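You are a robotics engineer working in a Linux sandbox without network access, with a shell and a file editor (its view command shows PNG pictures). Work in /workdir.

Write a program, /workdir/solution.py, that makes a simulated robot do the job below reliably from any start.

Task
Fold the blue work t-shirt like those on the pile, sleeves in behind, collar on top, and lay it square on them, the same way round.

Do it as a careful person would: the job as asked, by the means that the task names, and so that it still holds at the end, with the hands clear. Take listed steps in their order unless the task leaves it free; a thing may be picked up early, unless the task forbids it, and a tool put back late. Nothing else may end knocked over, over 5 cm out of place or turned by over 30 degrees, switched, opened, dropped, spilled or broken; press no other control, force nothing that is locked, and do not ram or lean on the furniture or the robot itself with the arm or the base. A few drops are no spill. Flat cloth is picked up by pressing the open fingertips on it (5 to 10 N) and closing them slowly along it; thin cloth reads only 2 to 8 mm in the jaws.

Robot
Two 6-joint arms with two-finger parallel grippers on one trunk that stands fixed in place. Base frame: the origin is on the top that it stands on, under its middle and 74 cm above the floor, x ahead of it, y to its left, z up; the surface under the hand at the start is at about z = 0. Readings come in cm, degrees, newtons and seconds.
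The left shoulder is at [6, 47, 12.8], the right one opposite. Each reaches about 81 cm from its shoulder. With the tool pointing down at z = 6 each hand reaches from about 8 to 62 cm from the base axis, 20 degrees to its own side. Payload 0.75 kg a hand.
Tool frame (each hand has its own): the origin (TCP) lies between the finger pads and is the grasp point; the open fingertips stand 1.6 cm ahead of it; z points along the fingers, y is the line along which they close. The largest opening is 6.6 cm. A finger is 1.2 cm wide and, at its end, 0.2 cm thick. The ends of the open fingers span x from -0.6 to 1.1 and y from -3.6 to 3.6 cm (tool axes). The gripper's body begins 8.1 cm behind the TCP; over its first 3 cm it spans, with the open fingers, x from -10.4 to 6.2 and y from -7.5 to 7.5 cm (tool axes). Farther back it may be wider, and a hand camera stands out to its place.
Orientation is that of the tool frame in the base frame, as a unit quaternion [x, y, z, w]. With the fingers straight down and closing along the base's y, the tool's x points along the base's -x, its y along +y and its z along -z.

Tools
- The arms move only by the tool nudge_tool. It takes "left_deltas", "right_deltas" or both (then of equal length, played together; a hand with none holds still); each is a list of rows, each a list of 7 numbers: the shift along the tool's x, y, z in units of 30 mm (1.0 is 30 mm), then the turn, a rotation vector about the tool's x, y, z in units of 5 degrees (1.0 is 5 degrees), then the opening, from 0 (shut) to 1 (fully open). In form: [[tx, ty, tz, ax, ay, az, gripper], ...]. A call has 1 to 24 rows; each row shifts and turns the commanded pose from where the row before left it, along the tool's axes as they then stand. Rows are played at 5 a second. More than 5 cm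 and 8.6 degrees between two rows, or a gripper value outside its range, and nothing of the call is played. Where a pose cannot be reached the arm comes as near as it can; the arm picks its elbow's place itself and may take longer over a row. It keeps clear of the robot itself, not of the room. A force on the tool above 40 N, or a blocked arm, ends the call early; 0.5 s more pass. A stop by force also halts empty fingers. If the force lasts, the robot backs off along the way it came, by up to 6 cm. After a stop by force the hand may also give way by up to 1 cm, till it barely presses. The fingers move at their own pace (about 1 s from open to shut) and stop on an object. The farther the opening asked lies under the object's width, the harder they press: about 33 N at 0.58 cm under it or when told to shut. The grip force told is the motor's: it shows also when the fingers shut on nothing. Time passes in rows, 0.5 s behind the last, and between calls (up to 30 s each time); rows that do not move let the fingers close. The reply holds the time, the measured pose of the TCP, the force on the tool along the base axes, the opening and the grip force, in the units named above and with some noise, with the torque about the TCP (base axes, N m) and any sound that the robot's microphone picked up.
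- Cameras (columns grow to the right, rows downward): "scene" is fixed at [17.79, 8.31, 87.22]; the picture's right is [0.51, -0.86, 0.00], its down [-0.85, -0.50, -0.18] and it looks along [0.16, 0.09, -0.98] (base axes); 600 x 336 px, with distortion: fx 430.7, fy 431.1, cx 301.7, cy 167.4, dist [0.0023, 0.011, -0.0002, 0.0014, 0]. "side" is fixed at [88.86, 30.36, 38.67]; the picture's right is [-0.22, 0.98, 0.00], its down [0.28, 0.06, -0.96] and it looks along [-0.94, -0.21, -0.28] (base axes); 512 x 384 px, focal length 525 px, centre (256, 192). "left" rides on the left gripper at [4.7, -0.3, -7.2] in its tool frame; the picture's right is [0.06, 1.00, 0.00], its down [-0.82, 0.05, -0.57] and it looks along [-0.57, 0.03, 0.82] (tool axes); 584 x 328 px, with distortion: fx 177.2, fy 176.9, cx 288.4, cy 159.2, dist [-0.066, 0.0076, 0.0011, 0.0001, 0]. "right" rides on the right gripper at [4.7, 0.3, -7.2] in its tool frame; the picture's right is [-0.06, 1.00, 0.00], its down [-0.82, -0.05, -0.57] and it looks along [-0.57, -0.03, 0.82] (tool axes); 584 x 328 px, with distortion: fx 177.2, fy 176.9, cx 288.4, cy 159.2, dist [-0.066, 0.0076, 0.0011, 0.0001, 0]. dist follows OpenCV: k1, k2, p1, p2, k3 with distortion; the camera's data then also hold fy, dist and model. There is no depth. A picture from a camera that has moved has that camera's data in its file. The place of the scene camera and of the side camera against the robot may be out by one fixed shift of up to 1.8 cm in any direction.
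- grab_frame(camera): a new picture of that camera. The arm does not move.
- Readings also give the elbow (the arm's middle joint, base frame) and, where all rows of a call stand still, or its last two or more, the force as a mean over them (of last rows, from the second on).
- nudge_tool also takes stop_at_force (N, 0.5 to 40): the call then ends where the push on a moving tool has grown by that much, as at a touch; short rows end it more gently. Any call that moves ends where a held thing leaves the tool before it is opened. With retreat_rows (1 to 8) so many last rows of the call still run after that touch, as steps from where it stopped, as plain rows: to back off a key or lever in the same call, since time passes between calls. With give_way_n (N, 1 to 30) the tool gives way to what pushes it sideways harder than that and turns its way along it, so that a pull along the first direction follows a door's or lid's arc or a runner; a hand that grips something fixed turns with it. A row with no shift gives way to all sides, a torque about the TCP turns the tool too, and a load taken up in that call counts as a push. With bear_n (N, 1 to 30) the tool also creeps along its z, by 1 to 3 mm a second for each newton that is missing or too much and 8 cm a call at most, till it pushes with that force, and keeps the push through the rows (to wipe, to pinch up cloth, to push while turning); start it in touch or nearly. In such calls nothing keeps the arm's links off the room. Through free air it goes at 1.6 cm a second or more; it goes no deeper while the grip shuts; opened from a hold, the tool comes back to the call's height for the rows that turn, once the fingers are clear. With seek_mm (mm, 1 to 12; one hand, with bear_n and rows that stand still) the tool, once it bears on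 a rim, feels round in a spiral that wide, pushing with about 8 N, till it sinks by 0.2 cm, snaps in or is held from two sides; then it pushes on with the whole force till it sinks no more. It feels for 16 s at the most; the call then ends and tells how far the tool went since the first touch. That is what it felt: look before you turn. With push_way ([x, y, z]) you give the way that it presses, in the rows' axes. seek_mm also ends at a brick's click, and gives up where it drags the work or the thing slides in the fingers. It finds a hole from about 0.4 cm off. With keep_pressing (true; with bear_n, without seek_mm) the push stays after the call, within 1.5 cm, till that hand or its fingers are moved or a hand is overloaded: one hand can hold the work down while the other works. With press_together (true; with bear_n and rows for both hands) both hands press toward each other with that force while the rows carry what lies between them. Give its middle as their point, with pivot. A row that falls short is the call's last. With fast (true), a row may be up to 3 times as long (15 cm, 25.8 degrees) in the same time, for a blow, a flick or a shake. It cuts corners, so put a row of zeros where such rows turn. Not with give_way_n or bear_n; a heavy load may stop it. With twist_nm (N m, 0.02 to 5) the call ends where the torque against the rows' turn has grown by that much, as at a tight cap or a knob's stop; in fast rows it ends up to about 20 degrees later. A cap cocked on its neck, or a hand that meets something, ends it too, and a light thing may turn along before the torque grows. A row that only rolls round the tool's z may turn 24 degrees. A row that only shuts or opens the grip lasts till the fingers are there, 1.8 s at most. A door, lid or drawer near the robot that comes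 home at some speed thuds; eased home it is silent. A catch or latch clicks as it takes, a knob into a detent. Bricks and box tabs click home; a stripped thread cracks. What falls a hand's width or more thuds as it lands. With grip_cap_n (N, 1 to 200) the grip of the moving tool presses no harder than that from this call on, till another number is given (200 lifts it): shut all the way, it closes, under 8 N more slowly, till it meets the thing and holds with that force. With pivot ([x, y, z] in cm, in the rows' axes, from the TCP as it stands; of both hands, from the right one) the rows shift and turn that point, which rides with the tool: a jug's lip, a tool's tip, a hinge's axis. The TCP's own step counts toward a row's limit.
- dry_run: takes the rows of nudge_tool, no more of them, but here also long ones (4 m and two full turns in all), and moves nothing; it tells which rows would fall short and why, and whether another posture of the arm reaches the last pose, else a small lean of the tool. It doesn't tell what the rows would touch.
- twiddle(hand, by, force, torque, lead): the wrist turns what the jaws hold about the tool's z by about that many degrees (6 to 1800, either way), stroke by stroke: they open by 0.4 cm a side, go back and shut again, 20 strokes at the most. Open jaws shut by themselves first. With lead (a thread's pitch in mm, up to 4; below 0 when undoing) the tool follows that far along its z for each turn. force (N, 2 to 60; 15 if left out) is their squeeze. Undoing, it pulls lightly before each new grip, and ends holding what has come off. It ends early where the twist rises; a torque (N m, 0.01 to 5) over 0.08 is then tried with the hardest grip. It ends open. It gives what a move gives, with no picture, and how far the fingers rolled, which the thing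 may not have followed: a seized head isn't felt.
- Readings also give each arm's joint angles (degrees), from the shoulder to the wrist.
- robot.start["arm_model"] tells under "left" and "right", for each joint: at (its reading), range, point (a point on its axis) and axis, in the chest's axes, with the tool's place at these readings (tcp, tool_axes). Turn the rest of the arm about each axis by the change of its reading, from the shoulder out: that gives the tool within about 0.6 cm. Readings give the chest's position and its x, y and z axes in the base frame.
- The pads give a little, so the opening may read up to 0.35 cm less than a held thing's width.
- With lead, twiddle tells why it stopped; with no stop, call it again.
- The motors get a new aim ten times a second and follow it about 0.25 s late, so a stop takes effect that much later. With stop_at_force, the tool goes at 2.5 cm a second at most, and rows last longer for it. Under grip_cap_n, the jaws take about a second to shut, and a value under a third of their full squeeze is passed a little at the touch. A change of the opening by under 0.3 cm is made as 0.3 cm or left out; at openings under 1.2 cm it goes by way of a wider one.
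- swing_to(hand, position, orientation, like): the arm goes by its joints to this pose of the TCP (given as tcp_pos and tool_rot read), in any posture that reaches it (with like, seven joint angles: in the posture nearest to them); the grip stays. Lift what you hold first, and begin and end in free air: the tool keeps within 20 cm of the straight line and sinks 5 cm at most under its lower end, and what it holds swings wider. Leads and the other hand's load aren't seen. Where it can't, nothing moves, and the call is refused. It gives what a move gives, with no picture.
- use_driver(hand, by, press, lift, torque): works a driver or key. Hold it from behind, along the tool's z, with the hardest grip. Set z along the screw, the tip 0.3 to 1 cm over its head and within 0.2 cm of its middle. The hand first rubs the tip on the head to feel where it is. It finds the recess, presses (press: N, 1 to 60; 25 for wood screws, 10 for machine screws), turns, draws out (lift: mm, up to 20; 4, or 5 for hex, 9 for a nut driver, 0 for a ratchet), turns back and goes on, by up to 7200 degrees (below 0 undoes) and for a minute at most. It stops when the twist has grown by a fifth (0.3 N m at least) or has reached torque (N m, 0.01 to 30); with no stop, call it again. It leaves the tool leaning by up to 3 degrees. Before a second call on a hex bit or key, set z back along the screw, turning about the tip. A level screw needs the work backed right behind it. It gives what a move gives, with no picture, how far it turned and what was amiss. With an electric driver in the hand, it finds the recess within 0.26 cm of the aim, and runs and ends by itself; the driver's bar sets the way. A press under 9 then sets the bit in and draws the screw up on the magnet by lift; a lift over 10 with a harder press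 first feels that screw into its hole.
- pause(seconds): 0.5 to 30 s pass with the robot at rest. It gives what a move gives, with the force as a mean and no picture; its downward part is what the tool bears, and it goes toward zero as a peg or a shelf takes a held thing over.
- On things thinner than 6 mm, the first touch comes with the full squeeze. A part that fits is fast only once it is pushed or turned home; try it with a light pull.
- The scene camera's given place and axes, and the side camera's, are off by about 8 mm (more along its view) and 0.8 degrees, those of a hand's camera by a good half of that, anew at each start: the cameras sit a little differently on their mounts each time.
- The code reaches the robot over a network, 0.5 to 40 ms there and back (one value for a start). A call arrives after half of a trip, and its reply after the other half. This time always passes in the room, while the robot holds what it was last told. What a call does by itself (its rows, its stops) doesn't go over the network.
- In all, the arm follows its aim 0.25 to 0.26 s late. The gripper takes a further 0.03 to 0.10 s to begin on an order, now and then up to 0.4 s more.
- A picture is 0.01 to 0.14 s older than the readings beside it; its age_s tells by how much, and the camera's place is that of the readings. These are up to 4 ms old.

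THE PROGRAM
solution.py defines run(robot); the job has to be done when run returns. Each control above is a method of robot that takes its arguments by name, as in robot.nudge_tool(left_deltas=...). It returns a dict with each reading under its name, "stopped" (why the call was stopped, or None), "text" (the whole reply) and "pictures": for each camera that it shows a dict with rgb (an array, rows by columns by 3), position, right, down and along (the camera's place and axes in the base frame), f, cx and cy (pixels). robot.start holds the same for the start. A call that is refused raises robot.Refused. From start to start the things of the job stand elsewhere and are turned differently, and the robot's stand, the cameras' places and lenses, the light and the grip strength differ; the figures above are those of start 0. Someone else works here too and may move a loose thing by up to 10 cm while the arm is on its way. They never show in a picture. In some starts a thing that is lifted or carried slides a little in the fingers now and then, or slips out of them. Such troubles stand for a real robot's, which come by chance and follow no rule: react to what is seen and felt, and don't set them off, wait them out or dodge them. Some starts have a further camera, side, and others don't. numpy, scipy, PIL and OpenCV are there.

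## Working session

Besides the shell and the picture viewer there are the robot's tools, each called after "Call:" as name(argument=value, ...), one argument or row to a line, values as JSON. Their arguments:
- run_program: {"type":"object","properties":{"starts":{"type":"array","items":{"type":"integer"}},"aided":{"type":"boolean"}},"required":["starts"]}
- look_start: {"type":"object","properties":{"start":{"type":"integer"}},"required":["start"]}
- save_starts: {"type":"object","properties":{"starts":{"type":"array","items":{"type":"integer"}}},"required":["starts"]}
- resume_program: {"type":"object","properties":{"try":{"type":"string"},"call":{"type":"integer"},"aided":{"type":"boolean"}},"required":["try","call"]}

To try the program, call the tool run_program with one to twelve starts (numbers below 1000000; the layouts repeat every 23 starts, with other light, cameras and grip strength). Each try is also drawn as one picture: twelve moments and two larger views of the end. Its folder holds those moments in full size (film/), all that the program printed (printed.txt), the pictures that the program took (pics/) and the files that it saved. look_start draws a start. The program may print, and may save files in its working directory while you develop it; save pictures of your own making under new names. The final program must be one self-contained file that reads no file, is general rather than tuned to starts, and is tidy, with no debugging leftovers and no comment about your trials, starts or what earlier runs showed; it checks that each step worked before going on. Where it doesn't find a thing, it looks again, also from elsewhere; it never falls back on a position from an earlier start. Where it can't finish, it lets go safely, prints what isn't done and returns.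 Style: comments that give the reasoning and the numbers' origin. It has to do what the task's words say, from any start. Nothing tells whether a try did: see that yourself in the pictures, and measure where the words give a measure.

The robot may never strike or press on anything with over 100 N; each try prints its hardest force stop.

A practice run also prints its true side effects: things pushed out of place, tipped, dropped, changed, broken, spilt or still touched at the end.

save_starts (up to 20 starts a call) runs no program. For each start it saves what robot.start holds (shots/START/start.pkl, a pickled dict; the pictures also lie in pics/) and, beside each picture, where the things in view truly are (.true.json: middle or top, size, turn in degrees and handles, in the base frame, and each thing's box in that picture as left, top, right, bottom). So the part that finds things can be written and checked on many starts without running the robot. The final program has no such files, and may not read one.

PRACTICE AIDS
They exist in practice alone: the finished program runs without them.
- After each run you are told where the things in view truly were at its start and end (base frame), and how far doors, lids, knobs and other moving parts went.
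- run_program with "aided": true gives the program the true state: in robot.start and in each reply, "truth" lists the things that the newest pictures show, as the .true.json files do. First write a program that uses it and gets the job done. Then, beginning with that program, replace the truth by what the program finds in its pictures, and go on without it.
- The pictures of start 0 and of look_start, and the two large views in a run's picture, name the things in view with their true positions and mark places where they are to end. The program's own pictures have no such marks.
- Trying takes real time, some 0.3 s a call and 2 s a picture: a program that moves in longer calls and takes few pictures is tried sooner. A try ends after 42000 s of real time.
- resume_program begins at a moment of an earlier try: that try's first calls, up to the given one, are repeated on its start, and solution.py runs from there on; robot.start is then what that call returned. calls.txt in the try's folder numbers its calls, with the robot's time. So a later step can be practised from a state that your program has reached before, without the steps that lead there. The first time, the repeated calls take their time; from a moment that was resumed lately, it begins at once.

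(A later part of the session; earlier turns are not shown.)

View /workdir/out/a.png

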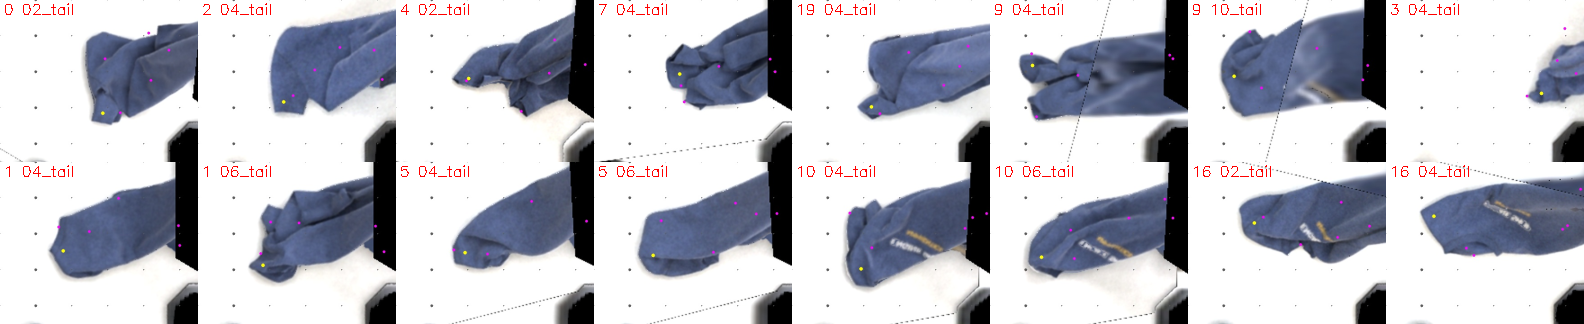

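```bash
cd /workdir; wc -l src/*.py; cat src/job.py
```

```text
  141 src/arms.py
   42 src/dbg.py
  380 src/job.py
  128 src/motion.py
  163 src/sight.py
  146 src/vision.py
   98 src/xlib.py
 1098 total
from arms import *

LOOKOUT = {h: [30, 50 * SIGN[h], 40, -90 * SIGN[h], 0, 1] for h in BOTH}
INSET = 1.9
LOOP = 2.5
U, V = SHIRT.u, SHIRT.v

def inward(plan, tip):
    near = GRID[plan.cloth & (np.linalg.norm(GRID - tip, axis=-1) < 4)]
    if not len(near):
        raise Stopped('no cloth where it should lie')
    return unit(near.mean(0) - tip)

def tips(plan):
    """Tips of the cloth's outline, the sharpest first."""
    around = np.where(plan.cloth, cv2.GaussianBlur(plan.cloth.astype(np.float32), (0, 0), 3 * PX), 9)
    found = []
    while len(found) < 6 and around.min() < 9:
        found.append(GRID[np.unravel_index(around.argmin(), around.shape)])
        around[np.linalg.norm(GRID - found[-1], axis=-1) < 8] = 9
    return found

def hem_corners(plan):
    part = np.hypot(U - HALF_BODY, V - LENGTH) < 22
    points = SHIRT.points[part] - [HALF_BODY, -LENGTH]
    pose, share = plan.fit(points, SHIRT.normals[part], plan.search(points, SHIRT.normals[part], range(0, 360, 10)))
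    log('  # corner', rr(pose), round(share, 2))  # DBG
    return [pose[:2]] if share > .9 else []

def at_tip(plan, tip, inset):
    into = inward(plan, tip)
    return (*(tip + inset * into), angle(into) + 90)

def edge_at(plan, pose, side, v):
    """u of the cloth's edge on one side."""
    return local(pose, plan.rim(spot(pose, 0, v), pose[2] + 90 - 90 * side))[0]

class Job:
    def __init__(s, robot):
        s.robot, s.arms = robot, Arms(robot)
        s.table = s.pile = s.scene = None
        s.misses = s.lobes = 0

    def mirror(s):
        s.arms.swap()
        s.scene.mirror()
        s.table = s.table[[0, 1, 3, 2]]
        s.pile, s.home = mirrored(s.pile), mirrored(s.home)

    def face_pile(s):
        if s.home[1] < 0:
            s.mirror()

    def views(s, hands=BOTH):
        a = s.arms
        if any(np.abs(a.pose[h] - LOOKOUT[h]).max() > 1 for h in hands):
            a.go({h: LOOKOUT[h] for h in hands}, step=13)
        cameras = ['scene'] + [a.name[h] for h in hands]
        replies = [s.robot.grab_frame(camera=c) for c in cameras]
        remember(s, replies)  # DBG
        views = [View(r['pictures'][c], a.side) for r, c in zip(replies, cameras)]
        if s.scene is None:
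            s.table = register(views, np.array([SCENE_SPREAD] + [HAND_SPREAD] * len(hands)))
            s.scene = views[0]
        else:
            views[0].pos, views[0].axes = s.scene.pos, s.scene.axes
            if hands:
                register(views[1:], np.array([HAND_SPREAD] * len(hands)), s.table)
        return views

    def look(s, hands=BOTH, z=.4, hanging=False):
        return Plan(s.views(hands), s.table, z, s.pile, hanging)

    def survey(s):
        s.arms.go({h: [None, None, max(28, s.arms.pose[h][2])] for h in BOTH})
        views = s.views()
        s.pile, cover = find_pile(views, s.table)
        s.home = s.pile.copy()
        s.square = 90. if wrap(s.pile[2]) > 0 else -90.
        log('  # table', rr(s.table), 'pile', rr(s.pile), cover)  # DBG

    def see_pile(s, guess, top=PILE_TOP):
        views = s.views()
        s.pile, cover = find_pile(views, s.table, guess, top)
        if s.pile is None:
            s.pile = guess
        log('  # pile', rr(s.pile), 'wanted', rr(guess), round(cover, 2))  # DBG
        return views

    def push_pile(s, shift, turn, lengthwise):
        a, pile = s.arms, s.pile
        way = unit(turned(shift, -pile[2]))
        axis = int(lengthwise)
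        normal = np.eye(2)[axis] * np.sign(way[axis])
        depth = (HALF_FOLDED + .1 if not lengthwise else 17.7 if way[1] > 0 else 16.5) + .9
        turn = np.clip(wrap(turn), *np.array([-.5, .5]) * np.linalg.norm(shift))
        aside = 170 * np.radians(turn) / np.linalg.norm(shift) * np.array([way[1], -way[0]])
        touch = aside - way * (depth + aside @ normal) / (way @ normal)
        end = pile + [*shift, turn]
        start, stop = placed(pile, touch - 3.3 * normal), placed(end, touch)
        twist = a.twist_for(P, (start + stop) / 2, pile[2] + 90 - 90 * axis, 0)
        a.go({P: [*start, 17, twist, 0, 1]}, {P: [*start, 2.3]}, ease=58.5)
        a.go({P: [*placed(pile, touch)]}, {P: [*stop, 2.3, twist + turn]}, {'rows': 1}, step=2.8, ease=58.5)
        a.go({P: [*placed(end, touch - 3.3 * normal), 2.8]}, {P: [None, None, 21]}, {P: LOOKOUT[P]}, ease=58.5)
        return end

    def slide_pile(s, goal, tolerance, top=PILE_TOP):
        views = None
        for _ in range(6):
            shift = goal[:2] - s.pile[:2]
            across, along = np.abs(turned(shift, -s.pile[2]))
            if max(across, along) < tolerance:
                break
            axis = heading(s.pile[2] + 90)
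            passes_plate = across > 5 and max(goal[1], s.pile[1]) > 27 and min(goal[1], s.pile[1]) < 66
            if passes_plate and s.pile[0] < 35.5:
                shift, lengthwise = axis * (37.3 - s.pile[0]) / axis[0], True
            elif passes_plate and goal[0] < 35.5:
                shift, lengthwise = np.array([36.5 - s.pile[0], shift[1]]), False
            elif min(across, along) < .4 * max(across, along):
                lengthwise = along > across
            else:
                lengthwise = shift[0] > 0
                shift = axis * (shift @ axis) if lengthwise else shift - axis * (shift @ axis)
            views = s.see_pile(s.push_pile(shift, goal[2] - s.pile[2], lengthwise), top)
        return views or s.views()

    def make_room(s):
        if abs(s.pile[1]) < 49:
            s.face_pile()
            end = np.nan_to_num(s.table[2], nan=99)
            s.slide_pile(np.array([37.3, min(53, end - 12), s.square]), 2.5)

    def middle(s, margin=0.):
        return min(0., s.pile[1] - 51) - margin if s.pile[1] > 0 else 2. + margin / 2

    def pair(s, x, y, z, span):
        return {h: [np.broadcast_to(x, 2)[i], y + SIGN[h] * span / 2, z, None, 0] for i, h in enumerate(BOTH)}

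    def stretch(s, x, y, z, span, step, most):
        a = s.arms
        way = s.pair(x, y, z, span)
        a.go({h: [None, None, max(15, a.pose[h][2]), None, 0] for h in BOTH}, {h: way[h][:3] + [OUT, 0] for h in BOTH}, step=7)
        while True:
            reached = np.linalg.norm(a.at(P) - a.at(N))
            if span - reached > 2 or span >= most:
                log('  # span', round(reached, 1))  # DBG
                return reached
            span += step
            a.go(s.pair(x, y, z, span))

    def take_corner(s, views):
        a = s.arms
        plan = Plan(views, s.table, pile=s.pile, hanging=True)
        spots = [at_tip(plan, tip, 3.2) for tip in hem_corners(plan) + tips(plan)]
        note('heap', plan, dots=[p[:2] for p in spots[:2]])  # DBG
        hands = sorted(BOTH, key=lambda h: a.name[h])
        choices = [(p, [h for h in hands if can_pinch(h, np.array(p[:2]), 34)]) for p in spots if p[0] < s.far_edge() - 2]
        choices = [(p, able[0]) for p, able in choices if able]
        if not choices:
            raise Stopped('no corner of the shirt is in reach')
        place, hand = choices[s.misses // 2 % len(choices)]
        s.misses += 1
        a.pinch({hand: place})
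        a.go({hand: [None, None, 25, None, 0]}, step=6)
        s.misses = 0

    def far_edge(s):
        return np.nan_to_num(s.table[0], nan=70)

    def take_tail(s):
        a = s.arms
        if a.holds(P):
            s.mirror()
        a.go({N: [None, None, max(25, a.pose[N][2]), None, 0]}, {N: [26, -26, 79, OUT]}, {N: [27, -9, 75, OUT]}, {'rows': 3}, step=8)
        a.go({N: [34, -40, 49, OUT]}, step=4.9)
        plan = s.look([P], hanging=True)
        cloth = GRID[plan.cloth]
        if not len(cloth):
            raise Stopped('the tail is not to be seen')
        place = at_tip(plan, cloth[(cloth @ [-.2, 1]).argmax()], 3.5)
        note('tail', plan, dots=[place[:2]])  # DBG
        a.pinch({P: place})
        return s.stretch(36, s.middle(5), 52, 54, 4.5, 76)

    def turn_over(s, plan, pose, hem):
        near = edge_at(plan, pose, -1, 14) + 3
        spots = {P: (*s.below_shoulder(plan, pose, max(near, -19)), pose[2]), N: (*spot(hem, HALF_BODY - 2.2, LENGTH - 2.2), hem[2] + 45)}
        note('turn', plan, dots=[p[:2] for p in spots.values()])  # DBG
        s.arms.pinch(spots)
        return s.stretch(36, s.middle(5), 52, 62, 4, 76)

    def take_shoulder(s, span):
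        a, y = s.arms, s.middle(6)
        a.go(s.pair(28, y, 47, span), {'rows': 1}, s.pair([51, 52], y, 9, span), step=4.9)
        a.release([P], up=6)
        plan = s.look([P], hanging=True)
        part = (U < 5) & (V < 34)
        pose = plan.search(SHIRT.points[part], SHIRT.normals[part], range(10, 70, 5), (np.array([-HALF_BODY, -LENGTH]), a.pose[N][:2], 12))
        pose, share = plan.fit_near(SHIRT, pose, -18, 6, 17)
        place = spot(pose, -17.2, 4.9 + 2.2)
        note('lobe', plan, [placed(pose, SHIRT.corners)], [place], pose=pose, share=share, anchor=spot(pose, -HALF_BODY, LENGTH) - a.pose[N][:2])  # DBG
        s.lobes += 1
        if share < .9:
            if hem_corners(plan) or s.lobes % 2 == 0:
                a.go({N: [38, a.pose[N][1] + 8, 4, OUT]}, step=4.9)
                a.release([N])
            raise Stopped('no shoulder shows')
        a.pinch({P: (*place, pose[2] + 20)})
        return s.stretch(46, s.middle(), 54, 50, 3, 62)

    def lay(s, span):
        a, y, ends = s.arms, s.middle(), np.array([11, 8])
        a.go(s.pair(66, y, 52, span), {'rows': 2}, step=5)
        a.go(s.pair(ends + 39, y, 33, span), s.pair(ends + 19, y, 11, span), s.pair(ends + 5, y, 3, span), s.pair(ends, y, 2.2, span), step=4.9)
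        a.release(BOTH)

    def find_flat(s, plan):
        part = (U > -12) & (U < 30)
        pose = plan.search(SHIRT.points[part], SHIRT.normals[part], range(-20, 21, 5), (np.zeros(2), np.array([27, 32]), 25))
        pose, _ = plan.fit_part(part, pose)
        top, top_share = plan.fit_part((U > -11.5) & (U < 25) & (V < 12), pose)
        hem, hem_share = plan.fit_part((U > -10) & (V > 42), pose)
        axis = top[:2] - spot(hem, 0, LENGTH)
        pose = np.r_[top[:2], angle(axis) - 90]
        flat = min(top_share, hem_share) > .8 and abs(np.linalg.norm(axis) - LENGTH) < 5
        u, v = np.moveaxis(local(pose, GRID) * [1, -1], -1, 0)
        chest = plan.cloth & (plan.distance < -2) & (np.abs(u) < 11) & (np.abs(v - 20) < 8)
        white, yellow = plan.ink(chest) if flat else ([], [])
        if plan.area > 1500:  # DBG
            note('laid', plan, [placed(top, SHIRT.points[V < 30]), placed(hem, SHIRT.points[V > 35])], pose=pose, turns=[top[2], hem[2]], length=np.linalg.norm(axis), shares=[top_share, hem_share], yellow=len(yellow) / PX**2, ink=local(pose, white.mean(0)) if len(white) else [], near=[edge_at(plan, pose, -1, v) for v in (8, 20, 34, 48, 58)], far=[edge_at(plan, pose, 1, v) for v in (34, 48, 58)])  # DBG
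        return flat, len(yellow) > 2 * PX**2, pose, hem

    def spread(s):
        a = s.arms
        for _ in range(2):
            if any(map(a.holds, BOTH)):
                if s.lobes >= 3: raise Stopped('dev cap fold')  # DBG
                span = s.take_tail()
            else:
                views = s.views()
                plan = Plan(views, s.table, pile=s.pile)
                flat, face_up, pose, hem = s.find_flat(plan)
                if flat and face_up and max(edge_at(plan, pose, -1, v) for v in (10, 55)) < -12.5:
                    return plan, pose
                if s.lobes >= 3: raise Stopped('dev cap fold')  # DBG
                if flat:
                    span = s.turn_over(plan, pose, hem)
                else:
                    s.take_corner(views)
                    span = s.take_tail()
            s.lay(s.take_shoulder(span) - 1)
        raise Stopped('the shirt does not lie flat yet')

    def below_shoulder(s, plan, pose, u):
        return plan.rim(spot(pose, u, 12), pose[2] + 90) - (INSET + .2) * heading(pose[2] + 90)

    def tuck(s, plan, pose, u_top, u_hem, height, goal=None):
        a, up = s.arms, heading(pose[2] + 90)
        spots = {P: s.below_shoulder(plan, pose, u_top), N: plan.rim(spot(pose, u_hem, 55), pose[2] - 90) + INSET * up}
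        note('tuck', plan, dots=list(spots.values()))  # DBG
        a.pinch({h: (*spots[h], pose[2]) for h in BOTH})
        along = unit(spots[P] - spots[N])
        inward = -np.sign(u_top) * heading(pose[2])
        half = max(np.linalg.norm(spots[P] - spots[N]) + .5, 59.) / 2
        centre = (spots[P] + spots[N]) / 2
        def line(middle, z, along=along):
            return {h: [*(middle + SIGN[h] * half * along), z, None, 0] for h in BOTH}
        down = [line(centre + 6 * inward, 6.5), line(centre - inward, 2.2)] if goal is None else [line(centre + 5 * inward, 5), line(np.array([goal, centre[1]]), 2.2, np.array([0, 1.]))]
        a.go(line(centre + 2.5 * inward, 5), line(centre + (height - 1) * inward, height), {'rows': 2}, *down, {'rows': 1}, step=4.5)
        a.release(BOTH)

    def fold_sides(s, plan, pose):
        s.tuck(plan, pose, LOOP - HALF_FOLDED, LOOP - HALF_FOLDED + 1, 26, min(13.5, spot(pose, LOOP - HALF_FOLDED, 32)[0] - 2))
        plan = s.look()
        flat, face_up, pose, _ = s.find_flat(plan)
        top, hem = edge_at(plan, pose, -1, 9), edge_at(plan, pose, -1, 56)
        if not (flat and face_up and abs(top + HALF_FOLDED) < 3 and abs(hem + HALF_FOLDED - 1) < 4):
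            raise Stopped('the first side is not folded in')
        s.tuck(plan, pose, (top + 3 * HALF_FOLDED) / 2 - LOOP, hem + 2 * HALF_FOLDED - 2 - LOOP, 21)
        return pose

    def carry(s, half):
        a = s.arms
        held = angle(a.pose[P][:2] - a.pose[N][:2])
        twist = {h: a.pose[h][3] for h in BOTH}
        def line(middle, z, turn):
            return {h: [*(middle + SIGN[h] * half * heading(turn)), z, twist[h] + wrap(turn - held), 12, 0] for h in BOTH}
        return line, held

    def fold_across(s, pose):
        a = s.arms
        if s.home[1] < 0:
            s.mirror()
            pose = mirrored(pose)
        plan = s.look(z=.7)
        top, share = plan.fit_part((np.abs(U) < 11.5) & (V < 12), pose)
        pose[:2] = top[:2]
        edges = np.array([[edge_at(plan, pose, side, v) for v in (8, 20, 34, 48, 58)] for side in (-1, 1)])
        toward = s.square > 0
        v = FOLDED_LENGTH + .8 + (LOOP if toward else -LOOP)
        spots = {h: spot(pose, edge_at(plan, pose, side, v) - 2.1 * side, v) for h, side in zip(BOTH, (1, -1) if toward else (-1, 1))}
        note('strip', plan, [placed(top, SHIRT.points[(np.abs(U) < 14) & (V < 12)])], list(spots.values()), share=share, left=edges[0], right=edges[1])  # DBG
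        if np.abs(edges[1] - edges[0] - 27)[:3].max() > 5:
            raise Stopped('the sides are not folded in')
        a.pinch({h: (*spots[h], pose[2] + 90) for h in BOTH}, z=.3)
        line, held = s.carry(np.linalg.norm(spots[P] - spots[N]) / 2 + .3)
        middle = (spots[P] + spots[N]) / 2
        swing = [line(middle + (np.array([36, -12]) - middle) * k, 41, held + wrap(90 - held) * k) for k in (.25, .5, .75, 1)]
        a.go(line(middle, 41, held), *swing, line(np.array([54, -19]), 39, 90), {'rows': 3}, step=4.5)
        snap(s, 'hang')  # DBG
        a.go(line(np.array([21, -19]), 6.5, 90), line(np.array([15, -19]), 3, 90), {'rows': 1}, step=4)
        a.release(BOTH)

    def find_packet(s, plan, middle):
        fold = [plan.rim(middle + [-8, y], 180) for y in (-8, 8)]
        pose = np.r_[(fold[0] + fold[1]) / 2, angle(fold[1] - fold[0])]
        sides = np.array([[edge_at(plan, pose, side, v) for v in (5, 15, 25)] for side in (-1, 1)])
        pose[:2] = spot(pose, sides[:, 0].mean(), 0)
        length = [-local(pose, plan.rim(spot(pose, u + sides[:, 2].mean() - sides[:, 0].mean(), 15), pose[2] - 90))[1] for u in (-7.3, 0, 7.3)]
        note('packet', plan, [[spot(pose, -14, 0), spot(pose, 14, 0)]], pose=pose, left=sides[0], right=sides[1], length=length)  # DBG
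        return pose, sides[1, 0] - sides[0, 0], np.mean(length[::2]) + .4

    def stack(s):
        a = s.arms
        plan = s.look(z=1.5)
        pose, width, length = s.find_packet(plan, np.array([30, -19]))
        if abs(width - 27) > 5 or abs(length - FOLDED_LENGTH) > 7:
            raise Stopped('the cross fold has not held')
        clear = max(spot(pose, width / 2, v)[1] for v in (0, length))
        s.slide_pile(np.array([36., clear + HALF_FOLDED + 2.5, s.square]), 2.)
        bite = (1., 2.5)[ST % 2]
        a.pinch({h: (*spot(pose, SIGN[h] * (width / 2 - 2.3), bite), pose[2] + 90) for h in BOTH}, z=.7, above=12, wish=12, gap=.65)
        line, held = s.carry(width / 2 - 2)
        turn = 90 + wrap(s.pile[2] - s.square)
        def over(v, z):
            return line(spot(s.pile, 0, v - FOLDED_LENGTH / 2), PILE_TOP + z, turn)
        end = (FOLDED_LENGTH + length) / 2 - LOOP
        a.go(line(spot(pose, 0, 4), 10, held), line(spot(pose, 0, 22), 36, held), line(spot(pose, 0, 22), PILE_TOP + 41, held), over(-5, 41), over(-5, 36), {'rows': 4}, step=4.5)
        snap(s, 'above')  # DBG
        a.go(over(end - 6, 6.5), over(end, 3.2), {'rows': 1}, step=3.5, ease=58.5)
        snap(s, 'down')  # DBG
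        a.release(BOTH)
        plan = Plan(s.views(), s.table, PILE_TOP + 1.5)
        note('done', plan, [placed(s.pile, PILE.points)], pile=s.pile)  # DBG
        snap(s, 'end', ('side',))  # DBG

    def recover(s):
        a = s.arms
        keep = [h for h in BOTH if a.holds(h)][-1:]
        for h in BOTH:
            if h not in keep and a.pose[h][5] < 1:
                a.release([h], up=max(0, 16 - a.pose[h][2]))
        if keep and abs(s.pile[1]) < 45:
            y = -18 * np.sign(s.pile[1])
            a.go({keep[0]: [28, 10 * SIGN[keep[0]], 66, OUT]}, {keep[0]: [24, y, 48, OUT]}, {keep[0]: [20, y, 14, OUT]}, step=6)
            a.release(keep)

def run(robot):
    job = Job(robot)
    job.survey()
    for _ in range(6):
        try:
            job.make_room()
            job.fold_across(job.fold_sides(*job.spread()))
            job.stack()
            break
        except Stopped as why:
            log('STOPPED', why)  # DBG
            if 'fold' in str(why): break  # DBG
            try:
                job.recover()
            except Stopped as why:
                log('STOPPED in recover', why)  # DBG
    else:
        print('Not done')
        return  # DBG
    if abs(job.pile[1]) > 45: return  # DBG
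    job.face_pile()
    job.slide_pile(job.home, 1.8, PILE_TOP + 1.5)
```

```bash
cd /workdir; cat src/arms.py; cat src/dbg.py
```

```text
from sight import *
import time  # DBG
from dbg import *  # DBG

P, N = 'P', 'N'
BOTH = (P, N)
SIGN = {P: 1, N: -1}
SHOULDER = {h: np.array([6., 47. * SIGN[h], 12.8]) for h in BOTH}
UPPER, FORE, HAND = 30.58, 30.0, 19.97
DOWN = Rot.from_quat([0, 1, 0, 0])
OUT = 'outward'

class Stopped(Exception):
    """A step has not gone as planned."""

def azimuth(hand, p):
    return angle(np.asarray(p[:2]) - SHOULDER[hand][:2])

def lean(hand, p, wish=0., ease=56.):
    """Outward tilt nearest to wish with which the hand reaches p; None if none does."""
    t = np.arange(-30., 135., .5)
    r = np.hypot(*(np.asarray(p[:2]) - SHOULDER[hand][:2])) - HAND * np.sin(np.radians(t))
    z = p[2] - SHOULDER[hand][2] + HAND * np.cos(np.radians(t))
    d = np.hypot(r, z)
    c = np.clip(d, 5, UPPER + FORE - 1e-6)
    upper = np.degrees(np.arctan2(r, z) - np.arccos((UPPER**2 + c * c - FORE**2) / (2 * UPPER * c)))
    bend = 180 - np.degrees(np.arccos((UPPER**2 + FORE**2 - c * c) / (2 * UPPER * FORE)))
    wrist = 180 - upper - bend - t
    ok = (d < 59.6) & (wrist > 12) & (wrist < 120) & (upper < 79) & (r > 5)
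    if not ok.any():
        return None
    cost = np.abs(t - wish) + 3 * np.maximum(d - ease, 0)**2 + .05 * np.maximum(35 - wrist, 0)**2
    return float(t[np.argmin(np.where(ok, cost, np.inf))])

def can_pinch(hand, p, most=38):
    tilt = lean(hand, [p[0], p[1], 1], 0, 58.8)
    return tilt is not None and tilt <= most and np.linalg.norm(p[:2] - SHOULDER[hand][:2]) > 16 and np.linalg.norm(p[:2]) > 11

class Arms:
    """pose = x, y, z, twist, wished tilt, grip in the mirrored frame"""
    def __init__(s, robot):
        s.robot, s.side, s.last = robot, 1, robot.start
        s.name = {P: 'left', N: 'right'}
        s.pose, s.rot = {}, {}
        for h in BOTH:
            s.pose[h] = np.r_[np.zeros(5), min(1., s.opening(h) / 6.6) if s.opening(h) > .6 else 0.]
            s.sync(h)
    def swap(s):
        s.side = -s.side
        s.name, s.rot = ({P: d[N], N: d[P]} for d in (s.name, s.rot))
        s.pose = {P: s.pose[N] * [1, -1, 1, -1, 1, 1], N: s.pose[P] * [1, -1, 1, -1, 1, 1]}
    def mirror(s, p):
        return np.array(p, float) * [1, s.side, 1]
    def at(s, h):
        return s.mirror(s.last[s.name[h] + '_tcp_pos'])
    def opening(s, h):
        return s.last[s.name[h] + '_opening']
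    def holds(s, h):
        return s.pose[h][5] == 0 and s.opening(h) > .08
    def orientation(s, h, q, tilt):
        a = azimuth(h, q)
        return Rot.from_euler('ZY', [s.side * a, -tilt], degrees=True) * DOWN * Rot.from_euler('z', s.side * (a - q[3]), degrees=True)
    def sync(s, h):
        s.rot[h] = R = Rot.from_quat(s.last[s.name[h] + '_tool_rot'])
        p = s.at(h)
        a = azimuth(h, p)
        z = s.mirror(R.apply([0, 0, 1]))
        tilt = np.degrees(np.arctan2(z[:2] @ heading(a), -z[2]))
        roll = s.side * np.degrees((s.orientation(h, [*p, a], tilt).inv() * R).as_rotvec()[2])
        s.pose[h] = np.r_[p, a - roll, 0., s.pose[h][5]]
    def reachable(s, h, q, ease):
        q = q.copy()
        q[3] = np.clip(q[3], azimuth(h, q) - 160, azimuth(h, q) + 160)
        for _ in range(120):
            tilt = lean(h, q, q[4], ease)
            if tilt is not None:
                return q, tilt
            d = q[:3] - SHOULDER[h]
            q[:3] += -.3 * unit(d) if np.linalg.norm(d) > 62 else .3 * unit(d * [1, 1, 0])
        raise Stopped('out of reach')
    def go(s, *ways, step=9., ease=56.):
        hands = [h for h in BOTH if any(h in w for w in ways)]
        cur = {h: s.pose[h].copy() for h in hands}
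        rows, poses, fast = {h: [] for h in hands}, [], False
        pos, rot = {h: s.pose[h][:3].copy() for h in hands}, {h: s.rot[h] for h in hands}
        for w in ways:
            goal = {h: cur[h].copy() for h in hands}
            for h in hands:
                for i, v in enumerate(w.get(h, ())):
                    if v is not None:
                        goal[h][i] = azimuth(h, goal[h]) if v is OUT else v
            n = w.get('rows') or int(np.ceil(max(1, *[np.linalg.norm(goal[h][:3] - cur[h][:3]) / w.get('step', step) for h in hands])))
            for k in range(1, n + 1):
                aim = {}
                for h in hands:
                    q, tilt = s.reachable(h, cur[h] + (goal[h] - cur[h]) * k / n, ease)
                    aim[h] = q, s.orientation(h, q, tilt)
                    if k == n and np.linalg.norm(q[:3]-goal[h][:3])>.5: log('   clipped',h,rr(goal[h][:3]),rr(q[:3]))  # DBG
                turn = {h: (rot[h].inv() * aim[h][1]).as_rotvec() for h in hands}
                parts = int(np.ceil(max(1, *[max(np.degrees(np.linalg.norm(turn[h])) / 22, np.linalg.norm(aim[h][0][:3] - pos[h]) / 14) for h in hands])))
                shift = {h: (aim[h][0][:3] - pos[h]) / parts for h in hands}
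                for _ in range(parts):
                    for h in hands:
                        rv = turn[h] / parts
                        rows[h].append([float(v) for v in (*rot[h].inv().apply(s.mirror(shift[h])) / 3, *np.degrees(rv) / 5, np.clip(aim[h][0][5], 0, 1))])
                        fast |= bool(np.linalg.norm(shift[h]) > 4.95 or np.degrees(np.linalg.norm(rv)) > 8.5)
                        pos[h], rot[h] = pos[h] + shift[h], rot[h] * Rot.from_rotvec(rv)
                    poses.append({h: (np.r_[pos[h], aim[h][0][3:]], rot[h]) for h in hands})
            cur = goal
        for i in range(0, len(poses), 24):
            try:
                s.last = s.robot.nudge_tool(**{s.name[h] + '_deltas': rows[h][i:i + 24] for h in hands}, fast=fast)
            except s.robot.Refused as refusal:
                raise Stopped(str(refusal))
            for h, (q, R) in poses[min(i + 24, len(poses)) - 1].items():
                s.pose[h], s.rot[h] = q, R
            log_move(s, hands, len(poses))  # DBG
            if s.last['stopped'] or 'out of reach' in s.last['text']:
                for h in hands:
                    s.sync(h)
                raise Stopped(s.last['stopped'] or 'a row fell short')
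    def twist_for(s, h, p, along, tilt):
        """twist that closes the fingers along the given direction (deg), as far as the tilt allows"""
        a = azimuth(h, p)
        most = 90 if tilt < 7 else np.degrees(np.arcsin(7 / tilt))
        return a - np.clip(wrap(a - along + 90, 180), -most, most)
    def pinch(s, spots, gap=.55, z=0., deep=.6, above=10., wish=0.):
        """spots: hand -> (x, y, closing direction)"""
        over, low = {}, {}
        for h, (x, y, along) in spots.items():
            tilt = lean(h, [x, y, z + 1], wish, 58.8) or 0
            over[h] = [x, y, z + above, s.twist_for(h, (x, y), along, tilt), tilt, gap]
            low[h] = z + 1.6 * np.cos(np.radians(tilt)) + .6 * np.sin(np.radians(tilt)) - deep
        s.go(over, {h: [None, None, low[h] + 2.5] for h in spots}, {**{h: [None, None, low[h]] for h in spots}, 'rows': 2},
             *[{**{h: [None] * 5 + [gap * g] for h in spots}, 'rows': 1} for g in (1, .75, .5, .25, 0, 0, 0)], ease=58.8)
        if not all(map(s.holds, spots)):
            raise Stopped('the pinch is empty')
    def release(s, hands, gap=.45, up=12):
        s.go({**{h: [None, None, s.pose[h][2] + .1, None, None, gap] for h in hands}, 'rows': 1},
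             {**{h: [None, None, s.pose[h][2] + .5] for h in hands}, 'rows': 3},
             {h: [None, None, s.pose[h][2] + up] for h in hands}, step=4.5)
import time, os, pickle, numpy as np, cv2
import sight as S
LOG=open('log.txt','a',buffering=1); T0=time.time()
try: ST=int(os.getcwd().split('start')[-1].split('_')[0])
except ValueError: ST=0
LOOKS=[]
def log(*a): LOG.write(' '.join(map(str,a))+'\n')
def rr(v,n=1): return np.round(np.array(v,float),n).tolist()
def log_move(s,hands,n):
    L=s.last
    log(f"t={L['time']} w={time.time()-T0:.0f} n={n}", *[f"{h}{rr(s.pose[h][[0,1,2,3]])} t{np.degrees(np.arccos(np.clip(-s.rot[h].apply([0,0,1])[2],-1,1))):.0f} e{rr(s.at(h)-s.pose[h][:3])} F{rr(s.mirror(L[s.name[h]+'_contact_force']),0)} o{s.opening(h)}" for h in hands])
    ex=[l for l in L['text'].split('\n') if l.strip() and (not l.startswith(('left','right','time','chest','stops so')) or 'reach' in l)]
    if ex: log('    >>',ex)
def remember(job,replies):
    tr={}
    for r in replies:
        for t in r.get('truth',[]):
            if t['name'].startswith('blue'): tr['tee']=t
            elif t['name'].startswith('folded') and t['centre'][2]>4: tr['pile']=t
    LOOKS.append(dict(cams=[list(r['pictures'])[0] for r in replies],side=job.arms.side,truth=tr,table=job.table,pile=job.pile,pose={h:q.copy() for h,q in job.arms.pose.items()},tag=None))
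    pickle.dump(LOOKS,open('looks.pkl','wb'))
    if 'tee' in tr: t=tr['tee']; log('  # truth',{k:t[k] for k in ('centre','own_corners','neck','lies_open','top_z') if k in t},tr.get('pile',{}).get('centre'),tr.get('pile',{}).get('yaw'))
def draw(plan,lines=(),dots=(),truth=None,side=1):
    im=np.clip(plan.rgb*300,0,255).astype(np.uint8)[:,:,::-1].copy(); im=cv2.resize(im,None,fx=2,fy=2,interpolation=cv2.INTER_CUBIC)
    C=lambda p:(S.cell(np.array(p,float))[...,::-1]*2+.5).round().astype(np.int32)
    for x in range(0,70,10):
        for y in range(-80,81,10): cv2.circle(im,tuple(C([x,y]).tolist()),3 if x*y==0 else 1,(90,90,90),-1)
    for l,c in zip(lines,[(0,0,255),(0,200,0),(0,160,255),(255,0,255)]*3): cv2.polylines(im,[C(l)],False,c,1,cv2.LINE_AA)
    for d in dots: cv2.circle(im,tuple(C(d).tolist()),4,(0,255,255),-1)
    if truth and 'tee' in truth:
        for k in truth['tee']['own_corners']+[truth['tee']['neck']]: cv2.circle(im,tuple(C([k[0],k[1]*side]).tolist()),3,(255,0,255),-1)
    return im[::-1,::-1]
def note(tag,plan,lines=(),dots=(),**kw):
    L=LOOKS[-1]; L['tag']=tag; pickle.dump(LOOKS,open('looks.pkl','wb'))
    log('  #',len(LOOKS)-1,tag,{k:rr(v,2) for k,v in kw.items()},'area',round(plan.area),'dots',rr(dots))
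    cv2.imwrite(f'v{len(LOOKS)-1:02d}_{tag}.jpg',draw(plan,lines,dots,L['truth'],L['side']))
def snap(job,tag,cams=('scene','side')):
    rs=[]
    for c in cams:
        try: rs.append(job.robot.grab_frame(camera=c))
        except job.robot.Refused: pass
    remember(job,rs); LOOKS[-1]['tag']=tag; pickle.dump(LOOKS,open('looks.pkl','wb')); log('  #',len(LOOKS)-1,tag)
```

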